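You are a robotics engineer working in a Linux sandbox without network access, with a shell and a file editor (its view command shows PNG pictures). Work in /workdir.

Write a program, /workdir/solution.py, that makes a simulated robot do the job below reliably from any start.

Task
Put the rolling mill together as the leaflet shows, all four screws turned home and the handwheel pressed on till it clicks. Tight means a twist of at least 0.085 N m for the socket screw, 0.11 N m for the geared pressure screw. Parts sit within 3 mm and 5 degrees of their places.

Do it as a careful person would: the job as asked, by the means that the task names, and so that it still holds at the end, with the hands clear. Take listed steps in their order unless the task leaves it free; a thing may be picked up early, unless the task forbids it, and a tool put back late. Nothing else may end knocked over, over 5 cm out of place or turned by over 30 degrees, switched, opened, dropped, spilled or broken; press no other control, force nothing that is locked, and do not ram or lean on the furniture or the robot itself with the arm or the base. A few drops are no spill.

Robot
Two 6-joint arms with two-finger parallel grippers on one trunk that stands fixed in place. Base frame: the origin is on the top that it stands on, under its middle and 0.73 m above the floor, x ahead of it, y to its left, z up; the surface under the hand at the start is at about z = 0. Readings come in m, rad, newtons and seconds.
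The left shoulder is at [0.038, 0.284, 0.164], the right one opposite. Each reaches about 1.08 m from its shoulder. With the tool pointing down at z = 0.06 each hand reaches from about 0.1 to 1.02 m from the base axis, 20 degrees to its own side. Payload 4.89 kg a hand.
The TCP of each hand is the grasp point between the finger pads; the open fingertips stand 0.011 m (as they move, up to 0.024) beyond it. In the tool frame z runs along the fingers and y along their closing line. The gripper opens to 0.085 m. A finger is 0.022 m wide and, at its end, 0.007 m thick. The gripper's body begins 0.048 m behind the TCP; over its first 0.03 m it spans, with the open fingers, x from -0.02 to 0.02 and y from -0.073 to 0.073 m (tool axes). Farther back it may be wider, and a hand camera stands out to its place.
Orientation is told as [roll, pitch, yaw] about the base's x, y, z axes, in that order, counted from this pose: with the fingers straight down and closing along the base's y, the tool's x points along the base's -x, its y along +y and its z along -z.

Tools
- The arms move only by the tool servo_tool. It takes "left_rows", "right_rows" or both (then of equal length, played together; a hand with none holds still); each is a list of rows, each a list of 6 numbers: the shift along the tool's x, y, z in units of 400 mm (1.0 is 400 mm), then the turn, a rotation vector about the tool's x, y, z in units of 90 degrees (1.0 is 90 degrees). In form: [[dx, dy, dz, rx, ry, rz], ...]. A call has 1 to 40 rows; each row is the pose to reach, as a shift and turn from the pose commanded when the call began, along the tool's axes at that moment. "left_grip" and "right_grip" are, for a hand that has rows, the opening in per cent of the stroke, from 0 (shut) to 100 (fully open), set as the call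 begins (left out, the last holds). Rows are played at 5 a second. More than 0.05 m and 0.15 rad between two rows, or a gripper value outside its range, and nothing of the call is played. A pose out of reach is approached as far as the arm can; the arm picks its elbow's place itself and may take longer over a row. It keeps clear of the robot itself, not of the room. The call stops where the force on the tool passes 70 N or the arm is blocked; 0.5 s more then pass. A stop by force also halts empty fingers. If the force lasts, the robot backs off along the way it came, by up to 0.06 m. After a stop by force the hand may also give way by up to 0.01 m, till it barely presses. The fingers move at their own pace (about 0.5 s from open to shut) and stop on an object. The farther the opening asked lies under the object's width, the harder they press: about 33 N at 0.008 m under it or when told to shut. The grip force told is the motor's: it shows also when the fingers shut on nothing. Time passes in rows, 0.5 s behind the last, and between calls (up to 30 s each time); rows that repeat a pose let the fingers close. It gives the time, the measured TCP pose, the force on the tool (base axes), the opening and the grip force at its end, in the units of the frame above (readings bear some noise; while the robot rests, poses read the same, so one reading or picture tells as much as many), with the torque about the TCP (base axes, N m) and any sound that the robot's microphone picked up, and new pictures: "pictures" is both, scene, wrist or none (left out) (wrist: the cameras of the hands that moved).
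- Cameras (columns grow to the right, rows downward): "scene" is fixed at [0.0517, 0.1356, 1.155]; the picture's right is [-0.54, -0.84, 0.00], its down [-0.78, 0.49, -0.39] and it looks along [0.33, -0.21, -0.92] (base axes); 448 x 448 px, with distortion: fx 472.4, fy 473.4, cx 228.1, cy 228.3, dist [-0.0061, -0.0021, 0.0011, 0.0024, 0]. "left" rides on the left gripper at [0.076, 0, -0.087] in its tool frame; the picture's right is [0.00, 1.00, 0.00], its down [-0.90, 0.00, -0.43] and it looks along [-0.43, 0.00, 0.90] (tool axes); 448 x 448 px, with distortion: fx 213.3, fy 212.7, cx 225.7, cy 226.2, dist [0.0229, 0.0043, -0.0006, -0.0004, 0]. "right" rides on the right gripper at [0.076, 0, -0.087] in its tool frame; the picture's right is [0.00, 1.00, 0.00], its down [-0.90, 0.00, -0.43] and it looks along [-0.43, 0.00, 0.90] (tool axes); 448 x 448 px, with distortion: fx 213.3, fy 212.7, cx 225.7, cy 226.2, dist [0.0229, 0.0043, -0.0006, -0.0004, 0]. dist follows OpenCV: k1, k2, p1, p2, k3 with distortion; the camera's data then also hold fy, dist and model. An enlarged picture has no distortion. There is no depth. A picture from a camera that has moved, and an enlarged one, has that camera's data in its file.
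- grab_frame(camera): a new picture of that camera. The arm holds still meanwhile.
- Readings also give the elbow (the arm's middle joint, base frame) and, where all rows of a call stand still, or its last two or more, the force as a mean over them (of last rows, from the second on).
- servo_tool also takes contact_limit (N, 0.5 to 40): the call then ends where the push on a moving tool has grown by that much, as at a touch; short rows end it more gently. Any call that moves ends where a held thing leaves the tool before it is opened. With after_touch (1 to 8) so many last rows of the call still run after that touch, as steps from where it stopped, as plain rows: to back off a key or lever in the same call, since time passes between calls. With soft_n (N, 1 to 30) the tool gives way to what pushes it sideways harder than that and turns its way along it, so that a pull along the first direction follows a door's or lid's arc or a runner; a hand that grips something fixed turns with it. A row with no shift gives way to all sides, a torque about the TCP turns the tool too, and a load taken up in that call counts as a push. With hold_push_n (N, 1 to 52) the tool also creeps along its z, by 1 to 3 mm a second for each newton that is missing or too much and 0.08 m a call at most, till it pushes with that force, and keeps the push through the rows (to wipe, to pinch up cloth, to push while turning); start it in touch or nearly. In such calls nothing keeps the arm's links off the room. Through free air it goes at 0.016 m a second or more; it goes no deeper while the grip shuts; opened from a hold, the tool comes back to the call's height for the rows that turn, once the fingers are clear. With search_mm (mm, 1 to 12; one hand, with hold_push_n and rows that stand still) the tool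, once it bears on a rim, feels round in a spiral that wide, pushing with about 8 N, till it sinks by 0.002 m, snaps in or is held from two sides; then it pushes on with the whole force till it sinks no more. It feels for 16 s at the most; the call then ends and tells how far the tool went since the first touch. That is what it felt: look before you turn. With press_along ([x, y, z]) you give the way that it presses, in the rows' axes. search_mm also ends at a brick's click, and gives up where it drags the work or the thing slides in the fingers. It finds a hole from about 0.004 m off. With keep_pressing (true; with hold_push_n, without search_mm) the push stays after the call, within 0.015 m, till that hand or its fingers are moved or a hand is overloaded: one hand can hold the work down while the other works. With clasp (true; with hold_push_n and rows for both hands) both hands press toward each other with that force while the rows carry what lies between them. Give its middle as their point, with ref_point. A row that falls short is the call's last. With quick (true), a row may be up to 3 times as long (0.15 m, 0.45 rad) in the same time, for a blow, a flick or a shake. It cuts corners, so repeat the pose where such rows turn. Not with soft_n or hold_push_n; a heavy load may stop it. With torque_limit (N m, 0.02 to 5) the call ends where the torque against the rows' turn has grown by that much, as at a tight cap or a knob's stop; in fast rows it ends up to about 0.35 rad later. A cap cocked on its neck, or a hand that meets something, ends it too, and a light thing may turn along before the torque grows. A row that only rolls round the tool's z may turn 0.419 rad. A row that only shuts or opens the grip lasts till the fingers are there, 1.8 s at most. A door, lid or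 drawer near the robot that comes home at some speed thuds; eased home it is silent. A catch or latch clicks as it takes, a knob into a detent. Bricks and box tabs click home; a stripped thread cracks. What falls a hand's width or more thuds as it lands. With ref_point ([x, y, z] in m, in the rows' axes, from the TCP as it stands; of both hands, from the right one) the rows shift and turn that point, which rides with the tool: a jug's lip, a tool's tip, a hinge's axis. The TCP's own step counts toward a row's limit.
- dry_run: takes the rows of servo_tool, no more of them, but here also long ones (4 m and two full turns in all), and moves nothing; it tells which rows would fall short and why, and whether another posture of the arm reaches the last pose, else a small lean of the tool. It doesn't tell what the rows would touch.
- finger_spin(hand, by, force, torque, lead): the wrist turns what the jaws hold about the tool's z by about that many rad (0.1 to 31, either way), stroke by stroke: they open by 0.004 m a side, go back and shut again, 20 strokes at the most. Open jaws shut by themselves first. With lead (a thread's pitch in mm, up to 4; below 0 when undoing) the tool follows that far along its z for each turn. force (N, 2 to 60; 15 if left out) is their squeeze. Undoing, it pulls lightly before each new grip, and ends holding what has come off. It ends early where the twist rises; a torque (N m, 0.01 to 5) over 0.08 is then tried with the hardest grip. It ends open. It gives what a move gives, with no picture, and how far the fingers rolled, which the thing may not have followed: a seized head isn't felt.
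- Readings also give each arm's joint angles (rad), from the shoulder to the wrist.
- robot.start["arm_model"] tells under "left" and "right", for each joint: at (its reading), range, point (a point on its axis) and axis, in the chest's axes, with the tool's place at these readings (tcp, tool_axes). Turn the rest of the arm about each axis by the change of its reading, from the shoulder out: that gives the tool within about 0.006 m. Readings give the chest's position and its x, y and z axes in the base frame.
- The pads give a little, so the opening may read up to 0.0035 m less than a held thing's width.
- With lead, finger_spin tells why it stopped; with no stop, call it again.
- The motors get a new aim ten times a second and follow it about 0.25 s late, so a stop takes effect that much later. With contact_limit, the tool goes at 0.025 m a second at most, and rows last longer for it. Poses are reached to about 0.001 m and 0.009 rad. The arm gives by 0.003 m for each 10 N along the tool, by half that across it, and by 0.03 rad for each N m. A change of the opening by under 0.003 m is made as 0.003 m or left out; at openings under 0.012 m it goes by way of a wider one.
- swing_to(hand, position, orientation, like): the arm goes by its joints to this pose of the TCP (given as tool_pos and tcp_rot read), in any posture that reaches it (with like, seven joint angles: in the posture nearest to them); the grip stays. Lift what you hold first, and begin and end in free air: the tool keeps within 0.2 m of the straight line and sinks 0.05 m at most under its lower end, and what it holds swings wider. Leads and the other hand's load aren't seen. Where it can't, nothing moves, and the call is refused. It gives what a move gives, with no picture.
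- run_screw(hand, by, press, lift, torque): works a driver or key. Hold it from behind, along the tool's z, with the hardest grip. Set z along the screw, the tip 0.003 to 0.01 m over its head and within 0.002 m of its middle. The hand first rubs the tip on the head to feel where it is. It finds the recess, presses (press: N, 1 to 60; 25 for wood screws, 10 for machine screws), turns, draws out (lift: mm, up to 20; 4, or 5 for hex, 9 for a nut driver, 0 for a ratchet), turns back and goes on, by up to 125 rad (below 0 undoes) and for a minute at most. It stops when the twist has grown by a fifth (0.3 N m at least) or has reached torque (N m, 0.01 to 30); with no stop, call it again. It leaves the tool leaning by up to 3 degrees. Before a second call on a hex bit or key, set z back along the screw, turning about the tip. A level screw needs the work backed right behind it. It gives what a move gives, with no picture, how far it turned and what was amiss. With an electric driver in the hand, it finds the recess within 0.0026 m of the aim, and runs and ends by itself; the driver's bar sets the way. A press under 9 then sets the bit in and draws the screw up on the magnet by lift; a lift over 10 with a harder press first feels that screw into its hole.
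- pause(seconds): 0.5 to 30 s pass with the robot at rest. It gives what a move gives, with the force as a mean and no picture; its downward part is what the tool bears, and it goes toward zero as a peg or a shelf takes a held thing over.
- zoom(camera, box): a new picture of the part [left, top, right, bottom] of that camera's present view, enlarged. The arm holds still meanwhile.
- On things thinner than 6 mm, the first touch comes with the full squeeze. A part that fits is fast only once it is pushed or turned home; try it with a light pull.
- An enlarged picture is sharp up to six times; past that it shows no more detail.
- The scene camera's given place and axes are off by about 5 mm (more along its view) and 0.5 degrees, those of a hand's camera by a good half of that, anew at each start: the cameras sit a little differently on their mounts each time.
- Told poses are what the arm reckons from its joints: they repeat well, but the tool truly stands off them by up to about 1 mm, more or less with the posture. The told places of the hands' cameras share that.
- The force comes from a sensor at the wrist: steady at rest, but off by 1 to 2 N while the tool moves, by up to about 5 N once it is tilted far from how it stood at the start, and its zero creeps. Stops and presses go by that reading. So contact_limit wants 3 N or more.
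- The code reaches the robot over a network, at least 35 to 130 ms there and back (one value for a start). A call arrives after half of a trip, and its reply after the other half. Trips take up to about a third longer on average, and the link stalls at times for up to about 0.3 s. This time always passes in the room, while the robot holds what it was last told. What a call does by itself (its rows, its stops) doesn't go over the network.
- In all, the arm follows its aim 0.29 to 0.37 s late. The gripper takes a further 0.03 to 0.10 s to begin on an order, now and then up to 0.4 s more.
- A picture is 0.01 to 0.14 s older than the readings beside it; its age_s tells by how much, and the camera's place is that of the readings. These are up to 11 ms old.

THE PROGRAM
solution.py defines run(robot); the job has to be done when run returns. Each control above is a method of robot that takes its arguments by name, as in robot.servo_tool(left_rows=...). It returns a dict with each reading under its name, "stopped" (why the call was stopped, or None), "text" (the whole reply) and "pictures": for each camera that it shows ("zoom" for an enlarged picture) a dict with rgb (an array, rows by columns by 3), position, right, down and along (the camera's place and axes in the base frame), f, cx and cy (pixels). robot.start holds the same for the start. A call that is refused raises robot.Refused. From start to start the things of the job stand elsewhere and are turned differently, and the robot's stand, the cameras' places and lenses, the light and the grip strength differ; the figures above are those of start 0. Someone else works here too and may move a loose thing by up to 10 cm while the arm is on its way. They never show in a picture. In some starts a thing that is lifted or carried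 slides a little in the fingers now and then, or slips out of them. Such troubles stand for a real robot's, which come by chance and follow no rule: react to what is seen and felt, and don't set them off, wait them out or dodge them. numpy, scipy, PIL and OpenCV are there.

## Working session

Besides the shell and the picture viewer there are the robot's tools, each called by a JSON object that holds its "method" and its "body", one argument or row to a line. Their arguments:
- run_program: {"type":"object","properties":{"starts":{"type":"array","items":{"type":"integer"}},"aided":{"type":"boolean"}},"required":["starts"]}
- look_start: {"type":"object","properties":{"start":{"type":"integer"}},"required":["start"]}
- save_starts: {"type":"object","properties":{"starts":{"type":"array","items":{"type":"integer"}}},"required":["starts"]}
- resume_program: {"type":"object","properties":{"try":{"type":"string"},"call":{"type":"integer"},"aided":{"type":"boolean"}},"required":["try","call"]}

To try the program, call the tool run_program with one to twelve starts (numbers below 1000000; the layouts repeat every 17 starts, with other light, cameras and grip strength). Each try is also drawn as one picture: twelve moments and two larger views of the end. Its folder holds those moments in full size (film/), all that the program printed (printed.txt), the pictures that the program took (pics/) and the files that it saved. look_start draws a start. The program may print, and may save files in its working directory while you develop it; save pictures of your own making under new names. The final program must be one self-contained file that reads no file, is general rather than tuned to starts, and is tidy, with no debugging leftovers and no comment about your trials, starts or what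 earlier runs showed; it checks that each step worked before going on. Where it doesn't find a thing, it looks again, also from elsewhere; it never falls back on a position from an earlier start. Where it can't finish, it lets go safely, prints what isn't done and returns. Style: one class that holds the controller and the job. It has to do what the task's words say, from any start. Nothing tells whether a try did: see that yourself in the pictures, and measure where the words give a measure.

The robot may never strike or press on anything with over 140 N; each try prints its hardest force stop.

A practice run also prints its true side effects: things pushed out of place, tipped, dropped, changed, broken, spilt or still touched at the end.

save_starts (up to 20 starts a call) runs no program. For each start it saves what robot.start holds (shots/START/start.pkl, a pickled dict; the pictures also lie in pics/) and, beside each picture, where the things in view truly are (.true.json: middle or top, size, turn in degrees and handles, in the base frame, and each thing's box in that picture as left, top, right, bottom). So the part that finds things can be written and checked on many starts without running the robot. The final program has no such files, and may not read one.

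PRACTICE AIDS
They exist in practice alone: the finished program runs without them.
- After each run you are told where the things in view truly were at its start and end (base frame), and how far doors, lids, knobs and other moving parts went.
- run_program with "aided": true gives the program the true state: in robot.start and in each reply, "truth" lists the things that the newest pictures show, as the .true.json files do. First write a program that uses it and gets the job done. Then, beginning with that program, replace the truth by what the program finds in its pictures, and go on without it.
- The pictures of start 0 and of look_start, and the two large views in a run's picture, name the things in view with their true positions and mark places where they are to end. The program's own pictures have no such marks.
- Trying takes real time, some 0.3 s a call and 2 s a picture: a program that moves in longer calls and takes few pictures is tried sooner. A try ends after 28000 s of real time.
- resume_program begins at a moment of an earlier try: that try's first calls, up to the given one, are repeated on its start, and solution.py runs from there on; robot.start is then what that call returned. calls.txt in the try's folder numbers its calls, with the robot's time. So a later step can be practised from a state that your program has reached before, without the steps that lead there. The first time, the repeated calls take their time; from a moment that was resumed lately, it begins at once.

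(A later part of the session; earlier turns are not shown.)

```bash
cd /workdir && cat src/30_parts.py src/50_control.py
```

```text
# ---------------------------------------------------------------- the mill and what stands around it (mm)

X, Y, Z = np.eye(3)
SIDE_ON = turn("x", PI / 2)
ALONG_Y = turn("x", -PI / 2)


def at(x, y, z):
    return shift(x * MM, y * MM, z * MM)


def spins(axis, count):
    return [turn(axis, 2 * PI * k / count) for k in range(count)]


def grips(centre, across, toward, width, depths, leans, mounts=False, cost=0.0):
    """Grasps that close along across, the fingertips a depth past centre, leaned (degrees) about the closing line."""
    found = []
    for lean, (rank, depth), sign in itertools.product(leans, enumerate(depths), (1, -1)):
        z = apply(twist([0, 0, 0, *across * np.radians(lean)]), toward)
        pose = at(*centre + z * (depth - fingertip(width)))
        pose[:3, :3] = np.column_stack([cross(sign * across, z), sign * across, z])
        found.append(Record(pose=pose, width=width, mounts=mounts, cost=cost + 0.4 * rank + mounts * abs(lean) / 30))
    return found


def kind(name, solids, spacing=2.0, grasps=(), symmetries=(np.eye(4),), rests=(np.eye(4),), axis=None, **more):
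    bulk = body(solids, 6)
    low, high = bulk.points.min(0), bulk.points.max(0)
    rests = [shift(z=-apply(rest, np.vstack([edges_of(solids)[:, :3]]))[:, 2].min()) @ rest for rest in rests]
    return Record(name=name, solids=solids, shape=model(solids, spacing), bulk=bulk, centre=(low + high) / 2,
                  radius=norm(bulk.points - (low + high) / 2, axis=1).max(), grasps=grasps, symmetries=symmetries,
                  rests=rests, axis=axis, **more)


ALL_ROUND = range(-180, 180, 15)
ON_SIX_SIDES = [np.eye(4), turn("y", PI / 2), turn("x", PI / 2), turn("y", PI)]


def slider(name, height, top, bottom, tone, hold, **more):
    """One of the flanged blocks that slide between the posts; its grooves run along y."""
    arc = circle(7.4, n=12)[:7]

    def outline(half):
        return [(-half, 0), *(arc[::-1] if bottom else []), (half, 0),
                (half, height), *(arc * [1, -1] + [0, height] if top else []), (-half, height)]

    solids = [prism(outline(13), -9.6, 9.6, tone, SIDE_ON), prism(outline(17), 9.6, 15.5, tone, SIDE_ON),
              prism(outline(17), -15.5, -9.6, tone, SIDE_ON)]
    middle = Z * height / 2
    grasps = grips(Z * height, Y, -Z, 31, [hold], [0], True) + grips(middle, Y, -Z, 31, [4, 0, -4], ALL_ROUND)
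    grasps += grips(middle + 10 * Y, X, -Z, 34, [4, 0, -4], ALL_ROUND, cost=1.0)
    flips = [np.eye(4)] + [at(0, 0, height) @ turn("x", PI)] * (top and bottom)
    return kind(name, solids, 1.5, grasps, [s @ f for s in spins("z", 2) for f in flips],
                ON_SIX_SIDES[:3 if top and bottom else 4], **more)


def roller(name, stub, **more):
    solids = [rod(18, -30, 30, "steel", ALONG_Y), rod(7, -66, 65, "steel", ALONG_Y),
              rod(19.5, 65, 77, "black", ALONG_Y)] + [rod(6, -87, -66, "steel", ALONG_Y)] * stub
    grasps = grips(0 * Z, X, -Z, 36, [10, 7], [0], True) + grips(0 * Z, X, -Z, 36, [7], [-45, -30, -15, 15, 30, 45])
    return kind(name, solids, 2.5, grasps, spins("y", 24), axis="y", **more)


def guard():
    solids = [prism([(27, -13), (27, 13), (-27, 13), (-27, -13), (-24.3, -13), (-24.3, 10.3), (24.3, 10.3),
                     (24.3, -13)], 0, 115.3, "red"), box(-27, 27, -13, 13, 115.3, 118, "red")]
    grasps = grips(118 * Z, X, -Z, 54, [22], [0], True) + grips(104 * Z, X, -Z, 54, [6, 2], range(-105, 106, 15))
    rests = [np.eye(4), turn("x", PI / 2), turn("x", -PI / 2), turn("y", PI / 2)]
    return kind("guard", solids, 3.0, grasps, rests=rests, entry=113, free=126, drop=0)


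def bridge():
    solids = [box(-16, 16, -38, 38, 0, 12, "blue"), rod(8, 12, 24, "steel"), rod(4, 24, 40, "steel")]
    for y in (-47, 47):
        holes = [circle(3.4, -25, y, 16), circle(4.2, 0, y, 16), circle(3.4, 25, y, 16)]
        solids.append(box(-36, 36, y - 9, y + 9, 0, 12, "blue", holes=holes))
    grasps = grips(6 * Z, X, -Z, 32, [4, 2], [0], True) + grips(6 * Z, X, -Z, 32, [-1, -3], [-45, -30, -15, 15, 30, 45])
    return kind("bridge", solids, 2.0, grasps, spins("z", 2), entry=9, free=9, drop=0)


def socket_screw():
    solids = [rod(3, 0, 20, "black"), rod(5, 20, 26, "black")]
    grasps = []
    for lean in (30, 45, 60, 75):
        slant = np.radians(lean)
        edge = np.array([np.cos(slant), 0, -np.sin(slant)])
        corner = 3.4 / (np.cos(slant) - 0.1 * np.sin(slant))
        grasps += grips(19.5 * Z + (11 - min(corner, 20)) * edge, Y, -Z, 10, [0], [lean], True)
    return kind("socket screw", solids, 0.8, grasps, spins("z", 24), [turn("y", np.radians(84.3))], "z",
                entry=20, free=20, drop=8)


def geared_screw():
    solids = [rod(4, 0, 30, "steel"), prism(cog(20, 21.6, 24.6, 4, 2), 30, 40, "brass"), rod(8, 40, 42, "brass")]
    grasps = grips(35 * Z, Y, -Z, 45, [5], [0], True) + grips(35 * Z, Y, -Z, 45, [4], [-60, -45, -30, -15, 15, 30, 45, 60])
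    return kind("geared screw", solids, 1.5, grasps, spins("z", 24), [np.eye(4), turn("y", np.radians(57))], "z",
                entry=18.5, free=18.5, drop=0)


def tee():
    solids = [prism(cog(20, 21.6, 24.6, 4, 2), 0, 10, "steel"), rod(8.5, 10, 42, "steel"),
              rod(3.5, -35, 35, "steel", at(0, 0, 35) @ ALONG_Y)]
    grasps = grips(30 * Z, X, -Z, 17, [10], [0, -15, 15, -30, 30], True) + grips(30 * Z, X, -Z, 17, [6], [-45, 45])
    return kind("tee", solids, 1.5, grasps, spins("z", 2), entry=16, free=16, drop=0)


def wheel():
    solids = [prism(circle(47, n=48), -6, 6, "black", ALONG_Y, [circle(37, n=48)]),
              rod(12, -6, 14, "black", ALONG_Y, holes=[circle(6, n=16)])]
    grasps = grips(47 * Z, Y, -Z, 12, [14], [0], True)
    return kind("wheel", solids, 2.5, grasps, spins("y", 36), axis="y", entry=21, free=21, drop=8)


def frame():
    solids = [box(-55, 55, -70, 100, 0, 10, "blue"), box(-30, 30, -38.3, 38.3, 10, 33, "blue"),
              box(-33.3, 33.3, 85, 90, 10, 14, "blue")]
    for s in (-1, 1):
        solids += [box(-35.7, 35.7, s * 38.3, s * 55.7, 10, 47.5, "blue"), box(s * 28.3, s * 33.3, 55.7, 85, 10, 14, "blue"),
                   box(s * 13.7, s * 35.7, s * 38.3, s * 55.7, 47.5, 127, "blue"), rod(3, 127, 135, "steel", x=s * 25, y=s * 47),
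                   box(-s * 13.7, -s * 35.7, s * 38.3, s * 55.7, 47.5, 127, "blue", holes=[circle(3, -s * 25, s * 47, 16)])]
    return kind("frame", solids, 2.5)


def roller_rest():
    solids = [box(-66, 66, -99, 91, 0, 6, "wood")]
    for y in (-47, 47):
        solids += [box(-55, 55, y - 5, y + 5, 6, 24, "wood")]
        solids += [box(x - 4, x + 4, y - 5, y + 5, 24, 32, "wood") for x in (-48, -24, 24, 48)]
    return kind("rest", solids, 4.0)


def board():
    solids = [box(-232, 54, -186, 77, 0, 6, "wood"), box(-105, -83, -75.5, 49.5, 6, 27, "wood"),
              box(-218, -192, -168.5, -82.5, 6, 18, "wood"), box(-208, -168, 37, 43, 6, 13, "wood"),
              box(-208, -168, -23, -17, 6, 13, "wood"), box(-17, 13, -156, -126, 6, 47, "wood"),
              box(-30, 30, -13, -7, 6, 24, "wood"), box(-30, 30, 7, 13, 6, 24, "wood")]
    return kind("board", solids, 5.0)


def hex_key():
    return kind("key", [rod(3, 0, 104, "black"), box(-8, 8, -28, 28, 104, 120, "yellow")], 3.0)


def leaflet():
    return kind("leaflet", [box(0, 4, -214, 214, 0, 303, "white", turn("y", 0.51))], 10.0)


KINDS = {k.name: k for k in (
    slider("bearing", 18, True, False, "bronze", 10, entry=79.5, free=89, drop=20),
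    slider("saddle", 37, True, True, "white", 12, entry=61.5, free=71, drop=0),
    slider("block", 18, False, True, "black", 8, entry=24.5, free=34, drop=14),
    roller("long roller", True, entry=18, free=91, drop=0), roller("short roller", False, entry=18, free=54, drop=0),
    guard(), bridge(), socket_screw(), geared_screw(), tee(), wheel(),
    frame(), roller_rest(), board(), hex_key(), leaflet())}

LEAFLET_ORDER = [
    ("bearing", at(0, 47, 47.5)), ("bearing", at(0, -47, 47.5)), ("long roller", at(0, 0, 65.5)),
    ("saddle", at(0, 47, 65.5)), ("saddle", at(0, -47, 65.5)), ("short roller", at(0, 0, 102.5)),
    ("block", at(0, 47, 102.5)), ("block", at(0, -47, 102.5)), ("guard", at(0, 71, 10)), ("bridge", at(0, 0, 127)),
    ("socket screw", at(-25, 47, 119)), ("socket screw", at(25, -47, 119)),
    ("geared screw", at(0, 47, 120.5)), ("geared screw", at(0, -47, 120.5)),
    ("tee", at(0, 0, 151)), ("wheel", at(0, -80, 65.5))]

TRUNK = body([rod(55, 0, 100, "black"), box(-45, 45, -100, 100, 100, 170, "black"), rod(35, 170, 900, "black"),
              rod(78, 0, 240, "black", x=60, y=420), rod(78, 0, 240, "black", x=60, y=-420)], 25)


def middle(thing):
    return apply(thing.pose, thing.kind.centre)


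def levelled(part_kind, pose):
    """A round part's pose, turned about its axis so that one of the other axes lies level."""
    up = pose[2, :3]
    if part_kind.axis is None or abs(up["xyz".index(part_kind.axis)]) > 0.999:
        return pose
    return pose @ (turn("z", np.arctan2(up[1], up[0])) if part_kind.axis == "z" else turn("y", np.arctan2(up[0], up[2])))


def settled(part_kind, pose, table):
    """The pose laid exactly flat on the table or the board, if it nearly is so; else None."""
    for rest, symmetry in itertools.product(part_kind.rests, part_kind.symmetries):
        now = levelled(part_kind, pose) @ symmetry
        lean = cross(now[:3, :3] @ rest[2, :3], Z)
        if norm(lean) < 0.045 and now[2, :3] @ rest[2, :3] > 0:
            pivot = shift(*apply(pose, part_kind.centre))
            flat = pivot @ twist([0, 0, 0, *lean]) @ inv(pivot)
            height = (flat @ now)[2, 3] - rest[2, 3] - table
            for support in (0.0, 6 * MM):
                if abs(height - support) < 3 * MM:
                    return shift(z=support - height) @ flat @ pose
    return None


# ---------------------------------------------------------------- the controller and the job

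PARKED = {"left": upright(0.38, 0.6, 0.45), "right": upright(0.38, -0.6, 0.45)}
STAND_OFF = 0.1


class RollingMill:
    """Finds the parts of the rolling mill and puts it together. A step that goes wrong raises RuntimeError."""

    def __init__(self, robot):
        self.robot = robot
        self.readings = dict(robot.start)
        self.cameras = {}
        for hand in HANDS:
            pic = picture(robot.start["pictures"][hand])
            self.cameras[hand] = Record(mount=inv(self.tool(hand)) @ pic.told, f=pic.f, centre=pic.centre,
                                        error=np.eye(4), frame=None)
        self.aims = {hand: self.tool(hand) for hand in HANDS}
        self.things = []
        self.frame = None
        self.wall = np.inf
        self.held = None

    # ------------------------------------------------------------ moving

    def call(self, control, **arguments):
        reply = getattr(self.robot, control)(**arguments)
        self.readings.update(reply)
        return reply

    def tool(self, hand):
        pose = shift(*self.readings[hand + "_tool_pos"])
        pose[:3, :3] = Rotation.from_euler("xyz", self.readings[hand + "_tcp_rot"]).as_matrix()
        return pose @ DOWN

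    def width(self, hand):
        return self.readings[hand + "_width"] / MM

    def rows(self, hand, poses):
        back, rows = inv(self.aims[hand]), [np.zeros(6)]
        for pose in poses:
            row = untwist(back @ pose)
            other_way = row[3:] * (1 - 2 * PI / max(norm(row[3:]), 1e-9))
            row[3:] = min(row[3:], other_way, key=lambda r: norm(r - rows[-1][3:]) + 9 * (norm(row[3:]) < 1e-6) * norm(r))
            rows.append(row)
        return {hand + "_rows": (np.array(rows[1:]) / ROW_UNITS).tolist()}

    def play(self, hand, poses, **options):
        """Goes through the poses; tells whether it got through without a stop."""
        for first in range(0, len(poses), 18):
            batch = poses[first:first + 18]
            stopped = self.call("servo_tool", **self.rows(hand, batch), **options)["stopped"]
            aim, tool = batch[-1], self.tool(hand)
            if stopped:
                aim = min(spaced([self.aims[hand]] + batch, 0.0005, 0.005), key=lambda p: apart(p, tool))
            # The arm reaches its aim only to within its resolution, which is not worth correcting for.
            error = untwist(inv(aim) @ tool)
            self.aims[hand] = aim @ twist(error - 0.75 * error.clip(-RESOLUTION, RESOLUTION))
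            self.check_hold(hand)
            if stopped:
                return False
        return True

    def check_hold(self, hand):
        if self.held and self.held.hand == hand:
            self.held.part.pose = self.tool(hand) @ self.held.grip
            if self.width(hand) < self.held.width - 5:
                part, self.held = self.held.part, None
                part.state = "lost"
                raise RuntimeError(f"the {part.kind.name} slipped out")

    def fingers(self, hand, width):
        self.call("servo_tool", **{hand + "_rows": [[0.0] * 6], hand + "_grip": float(np.clip(width / 0.85, 0, 100))})

    def glide(self, hand, goal, limit=None, stride=0.02):
        """A straight move, which ends at a push of limit newtons; tells whether it got there."""
        options = {"contact_limit": limit} if limit else {}
        return self.play(hand, spaced([self.aims[hand], goal], stride, 0.12), **options)

    def scenery(self, *left_out):
        left_out += (self.held.part,) if self.held else ()
        return gather([(TRUNK, np.eye(4))] + [(t.kind.bulk, t.pose) for t in self.things
                                              if t.state != "lost" and not any(t is o for o in left_out)])

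    def clearance(self, world, hand, tool, width, load=(), enough=0.03):
        """How far the arm, the gripper and its load keep from the things around; below zero if out of reach."""
        q = joints(hand, tool, 0.04)
        if q is None:
            return -1.0
        spine = posture(hand, q)[1]
        arm = min(distances(world, spine).min(), spine[:, 2].min(), self.wall - spine[:, 0].max()) - ARM_RADIUS
        hand_alone = apply(tool, gripper(round(width)).points)
        if hand_alone[:, 2].min() < self.frame.pose[2, 3] - MM:
            return -1.0
        moving = gather([(gripper(round(width)), tool)] + [(bulk, tool @ grip) for bulk, grip in load])
        return min(arm, self.wall - moving.points[:, 0].max(), gap(moving, world, enough))

    def shortfall(self, hand, path):
        """Why the arm itself could not follow the path, or None."""
        poses = spaced([self.aims[hand]] + path, 0.1, 0.35)
        return self.robot.dry_run(**self.rows(hand, poses[:40])).get(f"{hand} hand would fall short")

    def route(self, hand, goal, then=()):
        """Legs of a way to the goal over everything on the table, or None."""
        start, world, width = self.aims[hand], self.scenery(), self.width(hand)
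        load = [(self.held.part.kind.bulk, self.held.grip)] if self.held and self.held.hand == hand else []
        outline = gather([(gripper(round(width)), np.eye(4))] + load).points

        def room(pose):
            return self.clearance(world, hand, pose, width, load)

        def raised(pose, height):
            return shift(z=max(0.0, height - apply(pose, outline)[:, 2].min())) @ pose

        def clear(leg, most):
            need = max(min(most, room(leg[0]), room(leg[-1])) - 2 * MM, min(room(start), 0.0) - MM)
            return all(room(pose) > need for pose in spaced(leg, 0.02, 0.2))

        hub = upright(0.45, 0.3 * MIRROR[hand][1, 1], 0.42)
        heights = [0.0] * int(apart(start, goal) < 0.15) + [0.14, 0.21, 0.29]
        for between, height in itertools.product(([], [hub]), heights if room(goal) > 0 else []):
            stops = [raised(start, height), *between, raised(goal, height)]
            across = [sweep(hand, a, b) for a, b in zip(stops, stops[1:])]
            if not all(across) or (0 < height < 0.29 and min(map(room, stops)) < 0.012):
                continue
            up, down = [start, stops[0]], [stops[-1], goal]
            if clear(up, 0.006) and clear(down, 0.006) and all(clear(leg, 0.02) for leg in across):
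                legs = [leg for leg in [up, *across, down] if apart(leg[0], leg[-1]) > 1e-5] or [[start, goal]]
                trouble = self.shortfall(hand, [pose for leg in legs for pose in leg] + list(then))
                if not trouble:
                    return legs
                if "no clear posture" in trouble:
                    break
        return None

    def travel(self, hand, goal, then=()):
        """Takes the hand to the goal through free air, if there is a way, and the poses in then can follow."""
        other = HANDS[hand == "left"]
        if goal is not PARKED[hand] and apart(self.tool(other), PARKED[other]) > 0.03:
            self.travel(other, PARKED[other])
        legs = self.route(hand, goal, then)
        if legs is None:
            return False
        if not self.play(hand, [p for leg in legs for p in spaced(leg, 0.044, 0.13) + [leg[-1]]][:-1]):
            raise RuntimeError(f"the {hand} arm was stopped on its way")
        return apart(self.tool(hand), goal) < 0.015
```

```bash
cd /workdir && cat src/60_look.py src/70_handle.py src/80_job.py tools/dev.py
```

```text
    # ------------------------------------------------------------ looking

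    def enlarge(self, hand, column, row, half):
        camera = self.cameras[hand]
        half = int(np.clip(half, 37, 224))
        column, row = (int(np.clip(v, half, 448 - half)) for v in (column, row))
        reply = self.robot.zoom(camera=hand, box=[column - half, row - half, column + half, row + half])
        pic = picture(reply["pictures"]["zoom"])
        pic.hand, pic.pose = hand, pic.told @ camera.error
        pic.own = [(jaws(self.width(hand), 2.0), self.tool(hand))]
        return pic

    def snap(self, hand, centre, radius):
        """An enlarged picture of what lies within radius of a point."""
        camera = self.cameras[hand]
        x, y, z = apply(inv(self.tool(hand) @ camera.mount), centre)
        return self.enlarge(hand, *camera.centre + camera.f * np.array([x, y]) / z, camera.f * radius / z)

    def portrait(self, hand, thing, spare=0.012):
        return self.snap(hand, middle(thing), thing.kind.radius + spare)

    def cover(self, thing, pics):
        """Notes in each picture what may stand in front of the thing."""
        for pic in pics:
            eye, ray = pic.pose[:3, 3], middle(thing) - pic.pose[:3, 3]
            pic.covers = list(pic.own)
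            for other in self.things:
                nearest = eye + ray * np.clip((middle(other) - eye) @ ray / (ray @ ray), 0, 1)
                if other is not thing and other.state != "lost" \
                        and norm(middle(other) - nearest) < other.kind.radius + thing.kind.radius:
                    pic.covers.append((other.kind.solids, other.pose))

    def match(self, thing, pics, sigma, reaches=(12, 6, 3), axes=np.eye(3), starts=(np.eye(4),)):
        """The thing's pose that fits the pictures best, and how well it does."""
        self.cover(thing, pics)
        poses = [fit(thing.kind.shape, thing.pose @ start, pics, sigma, reaches, axes) for start in starts]
        scores = [agreement(thing.kind.shape, pose, pics) for pose in poses]
        return poses[int(np.argmax(scores))], max(scores)

    def set_frame(self, pose):
        self.frame.pose = pose
        for thing in self.things:
            if thing.state == "mounted":
                thing.pose = pose @ thing.seat

    def calibrate(self, hand):
        """Finds how the hand's camera sits on its mount from views all round the frame."""
        camera, shape, pics = self.cameras[hand], self.frame.kind.shape, []
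        views = [viewpoint(middle(self.frame), 0.28, yaw, tilt)
                 for yaw, tilt in ((-1.6, 0.6), (0.0, 0.1), (0.0, 0.6), (1.6, 0.6), (2.6, 0.2), (-2.6, 0.5))]
        for view in sorted((v for v in views if joints(hand, v) is not None), key=lambda v: joints(hand, v)[5]):
            if self.travel(hand, view):
                pics.append(self.portrait(hand, self.frame, 0.0))
        start, x = self.frame.pose, np.zeros(12)
        sigma = np.array([0.005, 0.005, 0.002, 0.003, 0.003, 0.03] + [0.003] * 3 + [0.006] * 3)
        for reach in (20, 12, 6, 3, 3) * bool(pics):
            self.cover(self.frame, pics)
            marks = list(filter(None, (edge_marks(shape, self.frame.pose, pic, reach) for pic in pics)))
            x = solve(marks, lambda v: [project(m.pic, apply(start @ twist(v[:6]), shape.points[m.seen]),
                                                m.pic.told @ twist(v[6:])) for m in marks],
                      sigma, np.geomspace(reach / 1.7, max(reach / 4, 0.9), 6), x)
            self.set_frame(start @ twist(x[:6]))
            for pic in pics:
                pic.pose = pic.told @ twist(x[6:])
        camera.error, camera.frame = twist(x[6:]), self.frame.pose
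        return pics

    def aim(self, hand):
        """Measures how the held part sits in the fingers and where the frame stands, both from here."""
        part, tool = self.held.part, self.tool(hand)
        pic = self.portrait(hand, part, 0.006)
        part.pose, score = self.match(part, [pic], [0.003, 0.001, 0.002, 0.005, 0.06, 0.005], (24, 12, 6, 3),
                                      tool[:3, :3])
        self.held.grip = inv(tool) @ part.pose
        self.set_frame(self.cameras[hand].frame)
        pic = self.snap(hand, apply(self.frame.pose, [0, 0, 0.1]), 0.085)
        self.set_frame(self.match(self.frame, [pic], [0.002, 0.002, 0.001, 0, 0, 0.003], (8, 4, 3))[0])
        return score

    # ------------------------------------------------------------ choosing a grasp

    def pickings(self, world, hand, part_kind, pose, grasp):
        """The best way to take a part at this pose with this grasp, or None."""
        now, pose, options = joints(hand, self.tool(hand)), levelled(part_kind, pose), []
        for symmetry in part_kind.symmetries:
            tool = pose @ symmetry @ grasp.pose
            q = joints(hand, tool, 0.1) if tool[2, 2] < -0.3 else None
            if q is not None and joints(hand, tool @ shift(z=-STAND_OFF), 0.1) is not None:
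                cost = grasp.cost + 3 * (1 + tool[2, 2]) + 0.1 * np.abs(q - now).max() + 4 * max(0.0, q[2] - 2.45)
                options.append((cost, tool))
        best = None
        for cost, tool in sorted(options, key=lambda o: o[0]):
            if best and best.cost <= cost:
                break
            if apply(tool, gripper(grasp.width).points)[:, 2].min() < 0.9 * MM \
                    or any(apart(tool, bad) < 0.02 for bad in self.barred[hand]):
                continue
            path = [tool @ shift(z=-d) for d in (0.0, 0.015, 0.04, 0.07, STAND_OFF)] + [shift(z=0.04) @ tool]
            for spare in (20, 12, 7):
                opening = min(grasp.width + spare, 85)
                room = self.clearance(world, hand, tool, opening, enough=0.008)
                if room > 0.8 * MM:
                    room = min([room, self.clearance(world, hand, tool, grasp.width, enough=0.008)]
                               + [self.clearance(world, hand, p, opening, enough=0.008) for p in path[1:]])
                total = cost + 0.03 * (20 - spare) + 3 * (1 - room / 0.008) ** 2
                if room > 0.8 * MM and (not best or total < best.cost):
                    best = Record(cost=total, hand=hand, grasp=grasp, tool=tool, opening=opening)
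                if room > 0.006:
                    break
        return best

    def placings(self, world, hand, part_kind, seat, grasp):
        """The best way to bring a part held with this grasp to its seat, or None."""
        best, way = None, self.way_in(part_kind)
        for symmetry in part_kind.symmetries:
            tool = self.frame.pose @ seat @ symmetry @ grasp.pose
            q = joints(hand, tool, 0.15)
            if tool[2, 2] > -0.2 or q is None:
                continue
            cost = 2 * (1 + tool[2, 2]) - tool[2, 0] + 0.05 * abs(q[5]) + 0.3 * abs(q[4] - PI / 2) \
                + 0.3 * max(0.0, q[3] - 2.5) + 4 * max(0.0, q[2] - 2.45)
            if best and best.cost <= cost:
                continue
            short, opening = self.lowest(world, hand, tool, way, grasp.width, part_kind.drop), grasp.width + 7
            if short is None:
                continue
            path = [shift(*way * d * MM) @ tool for d in np.linspace(short, part_kind.free + 15, 5)[1:]]
            room = min(self.clearance(world, hand, p, opening, enough=0.008) for p in path + [path[-1] @ shift(z=-0.05)])
            cost += 0.05 * short + (1 - room / 0.008) ** 2
            if room > 1.2 * MM and (not best or cost < best.cost):
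                best = Record(cost=cost, tool=tool, short=short)
        return best

    def lowest(self, world, hand, tool, way, width, most):
        """How many mm short of the seat the hand has to stop to keep clear of the mill, or None."""
        for short in np.arange(0, most + 0.1, 1.0):
            pose = shift(*way * short * MM) @ tool
            if all(self.clearance(world, hand, pose, w, enough=0.003) > 1.5 * MM for w in (width, width + 7)):
                return short
        return None

    def way_in(self, part_kind):
        """The direction from a part's seat back to where it comes from."""
        return self.frame.pose[:3, :3] @ (-Y if part_kind.name == "wheel" else Z)

    def plan(self, part, seat, hands=HANDS, pose=None):
        """The best hand and grasp that take the part straight to its seat, or None."""
        world, best = self.scenery(part), None
        for hand, grasp in itertools.product(hands, [g for g in part.kind.grasps if g.mounts]):
            pick = self.pickings(world, hand, part.kind, part.pose if pose is None else pose, grasp)
            if pick and (not best or pick.cost < best.cost):
                pick.place = self.placings(world, hand, part.kind, seat, grasp)
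                if pick.place:
                    pick.cost += pick.place.cost + 1.5 * (self.cameras[hand].frame is None)
                    best = pick if not best or pick.cost < best.cost else best
        return best

    def detour(self, part, seat, hands=HANDS):
        """The best hand and grasp that take the part to a free place where it is easier to get at, or None."""
        world, part_kind = self.scenery(part), part.kind
        picks = [self.pickings(world, hand, part_kind, part.pose, grasp) for hand in hands for grasp in part_kind.grasps]
        picks = sorted(filter(None, picks), key=lambda pick: pick.cost)[:40]
        for rest, spot, yaw in itertools.product(part_kind.rests, self.free_spots(part), np.arange(8) * PI / 4):
            pose = shift(*spot) @ turn("z", yaw) @ rest
            pose = shift(*(spot - apply(pose, part_kind.centre)) * [1, 1, 0]) @ pose
            for pick in picks:
                pick.put = self.pickings(world, pick.hand, part_kind, pose, pick.grasp)
                if pick.put and pick.put.cost < pick.cost + 2:
                    if rest is part_kind.rests[0] and not self.plan(part, seat, pose=pose):
                        break
                    return pick
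        return None

    def free_spots(self, part, count=3):
        """Places on the bare table near the frame with room all round, the best first."""
        grid = np.array([(x, y, self.frame.pose[2, 3]) for x in np.arange(0.2, 0.62, 0.02)
                         for y in self.frame.pose[1, 3] + np.arange(-0.36, 0.37, 0.02)])
        world = self.scenery(part)
        room = np.min([distances(world, grid + h * Z).min(0) - spread for h, spread in ((0, 0), (0.12, 0.03))], axis=0)
        merit = np.minimum(room - part.kind.radius, 0.06) - 0.05 * norm(grid - self.frame.pose[:3, 3], axis=1)
        spots = []
        for spot in grid[np.argsort(-merit)][:150]:
            if all(norm(spot - s) > 0.07 for s in spots):
                spots.append(spot)
        return spots[:count]

    # ------------------------------------------------------------ taking and putting

    def examine(self, hand, part, pics):
        """Fits a loose part to close pictures; tells whether the last of them shows it there."""
        starts = [turn("z", k * PI / 30) for k in range(3)] if part.kind.name in ("geared screw", "tee") else [np.eye(4)]
        part.pose, _ = self.match(part, pics, [0.005, 0.005, 0.003, 0.1, 0.1, 0.15], (24, 12, 6, 3), starts=starts)
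        flat = settled(part.kind, part.pose, self.cameras[hand].frame[2, 3])
        if flat is not None:
            part.pose = flat
            part.pose, _ = self.match(part, pics[-1:], [0.002, 0.002, 0, 0, 0, 0.03], (6, 3))
        return agreement(part.kind.shape, part.pose, pics[-1:]) > 0.25

    def take(self, part, choose):
        """Looks at the part from close by and grips it in the way that choose finds; returns that choice."""
        pics, chosen = [], choose(HANDS)
        for _ in range(8):
            if chosen is None:
                return None
            hand, over = chosen.hand, chosen.tool @ shift(z=-STAND_OFF)
            if self.cameras[hand].frame is None:
                self.calibrate(hand)
            pics = [pic for pic in pics if pic.hand == hand]
            if len(pics) > 1 and apart(self.tool(hand), over) < 0.04:
                break
            if abs(self.width(hand) - chosen.opening) > 3:
                self.fingers(hand, chosen.opening)
            if not pics and any(self.travel(hand, shift(z=0.04) @ over @ shift(y=side)) for side in (0.1, -0.1)):
                pics.append(self.portrait(hand, part, 0.02))
            if not self.travel(hand, over, [chosen.tool, shift(z=0.04) @ chosen.tool]):
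                self.barred[hand].append(chosen.tool)
                chosen = choose(HANDS)
                continue
            pics.append(self.portrait(hand, part))
            if not self.examine(hand, part, pics):
                part.state = "lost"
                raise RuntimeError(f"the {part.kind.name} is not where it was")
            chosen = choose([hand]) or choose(HANDS)
        else:
            return None
        self.grip(part, chosen)
        return chosen

    def grip(self, part, chosen):
        hand, tool, width = chosen.hand, chosen.tool, chosen.grasp.width
        if abs(self.width(hand) - chosen.opening) > 3:
            self.fingers(hand, chosen.opening)
        self.glide(hand, tool @ shift(z=-0.06))
        arrived = self.glide(hand, tool @ shift(z=-0.004), 6)
        if arrived:
            self.glide(hand, tool, 6, 0.002)
            self.fingers(hand, 0)
        if not arrived or not -4.5 < self.width(hand) - width < 3:
            self.fingers(hand, chosen.opening)
            self.glide(hand, self.tool(hand) @ shift(z=-STAND_OFF))
            part.state = "lost"
            raise RuntimeError(f"the fingers missed the {part.kind.name}")
        slip = untwist(inv(self.tool(hand)) @ tool) * [1, 0, 1, 0, 1, 0]
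        self.held = Record(hand=hand, part=part, width=self.width(hand), nominal=inv(tool) @ part.pose,
                           grip=twist(slip) @ inv(tool) @ part.pose)
        self.glide(hand, shift(z=0.04) @ tool, stride=0.01)

    def let_go(self, hand, spare=7):
        held, self.held = self.held, None
        self.fingers(hand, held.width + spare + 1.5)

    def put_down(self, hand, tool):
        """Sets the held part on the table."""
        part = self.held.part
        tool = tool @ self.held.nominal @ inv(self.held.grip)
        if not self.travel(hand, shift(z=0.04) @ tool, [tool]):
            raise RuntimeError(f"no way to put the {part.kind.name} down")
        self.glide(hand, shift(z=0.003) @ tool, 5)
        self.glide(hand, shift(z=-0.002) @ tool, 3, 0.001)
        self.let_go(hand, 14)
        self.glide(hand, self.aims[hand] @ shift(z=-0.06), stride=0.01)

    def insert(self, part, seat, chosen):
        """Brings the held part to its seat, or as near to it as the fingers can."""
        hand, part_kind = chosen.hand, part.kind
        way = self.way_in(part_kind)
        self.set_frame(self.cameras[hand].frame)
        place = self.placings(self.scenery(), hand, part_kind, seat, chosen.grasp)
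        target = inv(self.frame.pose) @ place.tool @ self.held.nominal

        def tool_at(distance):
            return shift(*way * distance * MM) @ self.frame.pose @ target @ inv(self.held.grip)

        if not self.travel(hand, tool_at(part_kind.free + 15), [tool_at(place.short)]):
            raise RuntimeError(f"no way to the seat of the {part_kind.name}")
        self.aim(hand)
        self.glide(hand, tool_at(part_kind.free + 8))
        self.glide(hand, tool_at(part_kind.entry + 2.5), 6)
        if not self.glide(hand, tool_at(part_kind.entry - 5), 5, 0.001):
            self.play(hand, [self.aims[hand]] * 3, hold_push_n=8, search_mm=3)
        if self.glide(hand, tool_at(place.short + 3), 8) and place.short == 0:
            self.glide(hand, tool_at(-1.5), 5, 0.001)
        elif place.short:
            self.glide(hand, tool_at(place.short), 5, 0.002)
        part.seat = target
        return (self.tool(hand) @ self.held.grip - self.frame.pose @ target)[:3, 3] @ way / MM

    # ------------------------------------------------------------ the job

    def mount(self, name, seat):
        self.barred = {hand: [] for hand in HANDS}
        loose = [t for t in self.things if t.kind.name == name and t.state == "loose"]
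        plans = [(self.plan(t, seat), t) for t in loose]
        part = min(plans, key=lambda p: p[0].cost if p[0] else 99)[1]
        chosen = self.take(part, lambda hands: self.plan(part, seat, hands))
        if chosen is None:
            chosen = self.take(part, lambda hands: self.detour(part, seat, hands))
            if chosen is None:
                raise RuntimeError(f"no grasp for the {name}")
            self.put_down(chosen.hand, chosen.put.tool)
            return self.mount(name, seat)
        hand = chosen.hand
        left = self.insert(part, seat, chosen)
        self.after_insert(part, seat, chosen, left)

    def after_insert(self, part, seat, chosen, left):
        hand = chosen.hand
        self.let_go(hand)
        part.state = "mounted"
        self.set_frame(self.frame.pose)
        self.glide(hand, self.tool(hand) @ shift(z=-0.03), 10)
        self.glide(hand, self.tool(hand) @ shift(z=-0.06))
"""development harness: logging, checkpoints, truth. Not part of the final program."""
import os,sys,pickle,time,json,traceback
import numpy as np, cv2
from PIL import Image
np.set_printoptions(precision=2,suppress=True,linewidth=200)
def attach(G):
    Base=G['RollingMill']; KINDS=G['KINDS']; untwist=G['untwist']; inv=np.linalg.inv; Record=G['Record']
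    U=np.array([1000]*3+[180/np.pi]*3)
    def f6(P): return np.array2string(untwist(P)*U,precision=2,separator=' ')
    G['f6']=f6
    class Counted:
        def __init__(s,r,n=0): s._r=r; s.n=n; s.start=r.start; s.Refused=r.Refused
        def __getattr__(s,k):
            f=getattr(s._r,k)
            def g(**kw):
                s.n+=1; s.last=f(**kw); return s.last
            return g
    class Pk(pickle.Pickler):
        def persistent_id(s,o):
            for k,v in KINDS.items():
                if o is v: return k
    class Up(pickle.Unpickler):
        def persistent_load(s,k): return KINDS[k]
    class Dev(Base):
        verbose=True; nv=0
        def __init__(s,robot,resume=None):
            s.logf=open('log.txt','w',buffering=1); s.t0=time.time(); os.makedirs('v',exist_ok=True)
            if resume:
                s.__dict__.update(Up(open(resume,'rb')).load()); s.robot=Counted(robot,s.ncall); s.readings.update(robot.start)
            else: super().__init__(Counted(robot))
        def log(s,*a): print(f"[{s.robot.n} t{s.readings['t']:.0f} r{time.time()-s.t0:.0f}]",*a,file=s.logf)
        def checkpoint(s,name):
            s.ncall=s.robot.n
            d={k:v for k,v in s.__dict__.items() if k not in('robot','logf','t0')}
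            d['readings']={k:v for k,v in s.readings.items() if k!='pictures'}
            Pk(open(f'ck_{name}.pkl','wb')).dump(d); s.log('CHECKPOINT',name)
        def call(s,control,**kw):
            r=super().call(control,**kw)
            h=kw.get('hand') or ('left' if 'left_rows' in kw else 'right')
            if control!='servo_tool' or r['stopped'] or 'hold_push_n' in kw or 'sound' in r['text'] or h+'_grip' in kw:
                extra={k:v for k,v in r.items() if not k.startswith(('left','right','chest')) and k not in('text','pictures','t','truth') and not k.startswith(('stopped in','hardest','stops so')) and v}
                if 'as much as was asked' in str(r['stopped']): extra['stopped']='touch'
                s.log(' call',control,h,{k:v for k,v in kw.items() if 'rows' not in k and k!='hand'},'w%.1f'%s.width(h),'F',np.array(r[h+'_ft_force']),'T',np.array(r[h+'_torque']),extra)
            return r
        def glide(s,hand,goal,limit=None,stride=0.02):
            d=np.linalg.norm(s.tool(hand)[:3,3]-goal[:3,3])*1000
            ok=super().glide(hand,goal,limit,stride)
            if s.verbose: s.log(' glide %.1f'%d,limit,ok,'err',f6(inv(goal)@s.tool(hand)),'F',np.array(s.readings[hand+'_ft_force']))
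            return ok
        def shortfall(s,hand,path):
            r=super().shortfall(hand,path)
            if r: s.log('  dry',hand,str(r)[:130])
            return r
        def travel(s,hand,goal,then=()):
            ok=super().travel(hand,goal,then)
            if s.verbose or not ok: s.log(' travel',hand,goal[:3,3]*1000,ok,'err',f6(inv(goal)@s.tool(hand)) if ok else '')
            return ok
        def draw(s,thing,pose,pics,tag):
            ims=[]
            for pic in pics:
                im=pic.rgb.copy(); sh=thing.kind.shape; i=G['showing'](sh,pose,pic)
                for x,y in G['project'](pic,G['apply'](pose,sh.points[i])): cv2.circle(im,(int(x*16),int(y*16)),14,(255,0,255),-1,cv2.LINE_AA,4)
                cv2.putText(im,f'{s.robot.n} {thing.kind.name} {tag}',(4,16),0,0.55,(255,255,0),1,cv2.LINE_AA); ims.append(im)
            s.nv+=1
            for k,im in enumerate(ims): Image.fromarray(im).save(f'v/{s.robot.n:04d}_{s.nv:03d}{"abcdefghij"[k%10]}.jpg',quality=90)
        def match(s,thing,pics,sigma,reaches=(12,6,3),axes=np.eye(3),starts=(np.eye(4),)):
            pose,score=super().match(thing,pics,sigma,reaches,axes,starts)
            A=np.eye(4); A[:3,:3]=axes; A[:3,3]=G['middle'](thing)
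            s.log(' match',thing.kind.name,len(pics),'score %.2f'%score,'at',G['apply'](pose,thing.kind.centre)*1000,'moved',f6(inv(A)@pose@inv(thing.pose)@A))
            s.draw(thing,pose,pics,'%.2f'%score)
            return pose,score
        def calibrate(s,hand):
            v,s.verbose=s.verbose,False
            pics=super().calibrate(hand); s.verbose=v
            s.log('calib',hand,len(pics),f6(s.cameras[hand].error),'frame',f6(s.frame.pose),np.array([G['agreement'](s.frame.kind.shape,s.frame.pose,[p]) for p in pics]))
            return pics
        def grip(s,part,c):
            s.log('grip',part.kind.name,c.hand,'cost %.2f'%c.cost,'open',c.opening,'tool z',c.tool[:3,2],'at',c.tool[:3,3]*1000)
            return super().grip(part,c)
        def insert(s,part,seat,c):
            r=super().insert(part,seat,c); s.log('inserted',part.kind.name,'left',r); return r
    return Dev
def start0(m,G):
    at,turn,K,Record=G['at'],G['turn'],G['KINDS'],G['Record']; d=np.radians
    def add(n,x,y,z,yaw,state='loose',post=np.eye(4)):
        t=Record(kind=K[n],pose=at(x,y,z)@turn('z',yaw)@post,state=state); m.things.append(t); return t
    m.wall=0.73; m.frame=add('frame',378,-80,0,0,'fixed'); add('rest',313.5,156,0,0.05,'fixed'); add('board',462,-295.5,0,0.017,'fixed'); add('key',464,-438,0,0.017,'fixed')
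    add('leaflet',542,-117.5,0,0,'fixed'); add('leaflet',560,560,0,0,'fixed')
    for n,x,y,a in (('bearing',157,-10,-71),('bearing',642,243,86),('saddle',504,103,-78),('saddle',551,254,110),('block',248,7,166),('block',476,-30,-135)): add(n,x,y,0,d(a+90))
    add('long roller',277.5,154,31,0.05); add('short roller',349.5,158,31,0.05); add('guard',456,237,0,1.807); add('bridge',196,-94,0,1.324)
    add('geared screw',310,-74,0,0); add('geared screw',491,-154,0,0)
    add('tee',397,-439,6,d(-169+90)); add('socket screw',216,-162.5,3,d(-60),post=turn('y',1.47)); add('socket screw',384.5,-336,9,d(69.6),post=turn('y',1.47))
    add('wheel',462,-295.5,53,0.017)
    return add
```

```bash
cd /workdir && cat foot/a.py foot/b.py tools/off.py tools/showlog.py tools/mont.py; ls runs runs/015_start0; cat runs/015_start0/log.txt | tail -30; cat runs/015_start0/printed.txt | tail -20
```

```text
def run(robot):
    import sys, traceback
    sys.path.insert(0, '/workdir/tools')
    import dev
    m = dev.attach(globals())(robot, '/workdir/runs/013_start0/ck_a.pkl')
    h = 'right'
    try:
        seat = LEAFLET_ORDER[10][1]
        def tool_at(height, yaw=0.0):
            return m.frame.pose @ seat @ at(0, 0, height + 20 + fingertip(10)) @ turn('z', yaw) @ DOWN
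        def truth():
            r = m.robot.grab_frame(camera=h)
            return [(t['yaw'], t['centre'][2]) for t in r['truth'] if t['name'] == 'socket screw' and t['centre'][2] > 0.1]
        m.fingers(h, 16)
        m.glide(h, tool_at(8, PI / 2), 6); m.glide(h, tool_at(-3, PI / 2), 3, 0.0007)
        touch = (inv(tool_at(0, PI / 2)) @ m.tool(h))[2, 3] / -MM
        m.log('touch at', touch)
        for rnd, up in enumerate((1.3, 1.3, 2.5)):
            m.glide(h, tool_at(touch + up, PI / 2))
            m.call('pause', seconds=1)
            m.fingers(h, 0)
            m.log('grip force', m.readings[h + '_grasp_force'], 'z', (inv(tool_at(touch, PI / 2)) @ m.tool(h))[2, 3] / -MM)
            for a in ([0.4] * 5 + [0.15] * 8 if rnd == 0 else [0.03] * 5 + [0.1] * 6):
                m.play(h, [m.aims[h] @ turn('z', a)] * 4)
                m.log('yaw %.0f' % np.degrees(heading(m.tool(h))), 'T', np.array(m.readings[h + '_torque']) * 100, 'F', np.array(m.readings[h + '_ft_force']), 'w', m.width(h), truth())
            m.fingers(h, 16)
            m.call('pause', seconds=1); m.log(truth())
    except Exception:
        traceback.print_exc(file=m.logf); print('failed')


def run(robot):
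    m = RollingMill(robot); f = open('log.txt', 'w'); h = 'left'
    def step(six, n=1):
        r = m.call('servo_tool', left_rows=[list(np.array(six) * ([.001] * 3 + [.001] * 3) / ROW_UNITS)] * n)
        return np.r_[np.array(r['left_tool_pos']) * 1000, np.array(r['left_tcp_rot']) * 1000]
    np.set_printoptions(precision=1, suppress=True, linewidth=250)
    o = step([0] * 6); print('origin', o, file=f)
    for name, six, n, k in (('zero', [0] * 6, 4, 0), ('x+.2', [.2, 0, 0, 0, 0, 0], 16, 0), ('x-.2', [-.2, 0, 0, 0, 0, 0], 16, 0), ('y+.2', [0, .2, 0, 0, 0, 0], 14, 1),
                            ('z+.2', [0, 0, .2, 0, 0, 0], 12, 2), ('rz2', [0, 0, 0, 0, 0, 2], 12, 5), ('rx2', [0, 0, 0, 2, 0, 0], 12, 3), ('rx-2', [0, 0, 0, -2, 0, 0], 12, 3)):
        a = np.array([step(six) - o for _ in range(n)])
        print(name, file=f)
        for j in range(6):
            if np.ptp(a[:, j]) > 0.15 or j == k: print('  ', 'x y z rx ry rz'.split()[j], a[:, j], file=f)
    print(m.readings['text'], file=f)
import sys,os,pickle,time
sys.path.insert(0,'/workdir/tools'); os.makedirs('/tmp/off',exist_ok=True)
import glob
open('/tmp/all.py','w').write(''.join(open(f).read() for f in sorted(glob.glob('/workdir/src/[0-9]*.py'))))
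exec(compile(open('/tmp/all.py').read(),'/tmp/all.py','exec'))
import dev
from dev import Image
class Fake:
    Refused=ValueError
    def __init__(s,k=0): s.start=pickle.load(open(f'/workdir/shots/{k}/start.pkl','rb'))
    def dry_run(s,**kw): return {}
Dev=dev.attach(globals())
def new(k=0,resume=None):
    os.chdir('/tmp/off'); return Dev(Fake(k),resume)
import pickle,sys,numpy as np,cv2
from PIL import Image
def show(log,idx,out,cols=4,scale=1):
    ims=[]
    for i in idx:
        im=log[i]['pic']['rgb'].copy()
        if scale!=1: im=cv2.resize(im,None,fx=scale,fy=scale,interpolation=cv2.INTER_CUBIC)
        cv2.putText(im,f"{i} {log[i]['name']}",(4,16),0,0.55,(255,0,255),1,cv2.LINE_AA); ims.append(im)
    while len(ims)%cols: ims.append(np.zeros_like(ims[0]))
    Image.fromarray(np.vstack([np.hstack(ims[k:k+cols]) for k in range(0,len(ims),cols)])).save(out)
if __name__=='__main__':
    log=pickle.load(open(sys.argv[1],'rb'))
    show(log,eval(sys.argv[2]),sys.argv[3],int(sys.argv[4]) if len(sys.argv)>4 else 4,float(sys.argv[5]) if len(sys.argv)>5 else 1)
import sys
from PIL import Image
def mont(files,out,cols,scale=1.0):
    ims=[Image.open(f).convert('RGB') for f in files]
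    w=int(max(i.width for i in ims)*scale);h=int(max(i.height for i in ims)*scale)
    rows=(len(ims)+cols-1)//cols
    M=Image.new('RGB',(w*cols,h*rows))
    for k,i in enumerate(ims):
        M.paste(i.resize((int(i.width*scale),int(i.height*scale)),Image.LANCZOS),((k%cols)*w,(k//cols)*h))
    M.save(out)
if __name__=='__main__':
    mont(sys.argv[4:],sys.argv[1],int(sys.argv[2]),float(sys.argv[3]))
runs:
002_start13
003_start0
004_start0
005_start0
006_start1
006_start11
006_start2
006_start4
007_start0
008_start0
009_start0
010_start0
011_start0
012_start0
013_start0
014_start0
015_start0

runs/015_start0:
calls.txt
film
film.png
log.txt
pics
printed.txt
solution.py
v
[378 t600 r54] yaw 95 T [-13.   6.   8.] F [3.7 0.4 2.6] w 9.6 [(26.0, 0.132)]
[380 t602 r58] yaw 86 T [-16.  -3.   7.] F [ 3.  -1.8  2.7] w 10.0 [(26.0, 0.132)]
[381 t603 r60]  call servo_tool right {'right_grip': 18.823529411764707} w15.6 F [0.5 0.6 0.1] T [-0.13  0.06  0.03] {}
[382 t605 r62]  call pause right {'seconds': 1} w15.6 F [-0.1  0.6  0.1] T [-0.12 -0.04  0.03] {}
[383 t605 r63] [(26.0, 0.132)]
Traceback (most recent call last):
  File "solution.py", line 1135, in run
    m.glide(h, tool_at(touch + up, PI / 2))
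    ~~~~~~~^^^^^^^^^^^^^^^^^^^^^^^^^^^^^^^^
  File "/workdir/tools/dev.py", line 47, in glide
    ok=super().glide(hand,goal,limit,stride)
  File "solution.py", line 733, in glide
    return self.play(hand, spaced([self.aims[hand], goal], stride, 0.12), **options)
           ~~~~~~~~~^^^^^^^^^^^^^^^^^^^^^^^^^^^^^^^^^^^^^^^^^^^^^^^^^^^^^^^^^^^^^^^^
  File "solution.py", line 707, in play
    stopped = self.call("servo_tool", **self.rows(hand, batch), **options)["stopped"]
              ~~~~~~~~~^^^^^^^^^^^^^^^^^^^^^^^^^^^^^^^^^^^^^^^^^^^^^^^^^^^
  File "/workdir/tools/dev.py", line 38, in call
    r=super().call(control,**kw)
  File "solution.py", line 682, in call
    reply = getattr(self.robot, control)(**arguments)
  File "/workdir/tools/dev.py", line 16, in g
    s.n+=1; s.last=f(**kw); return s.last
                   ~^^^^^^
Refused: row 1 steps farther than a row can; nothing moved
failed
```

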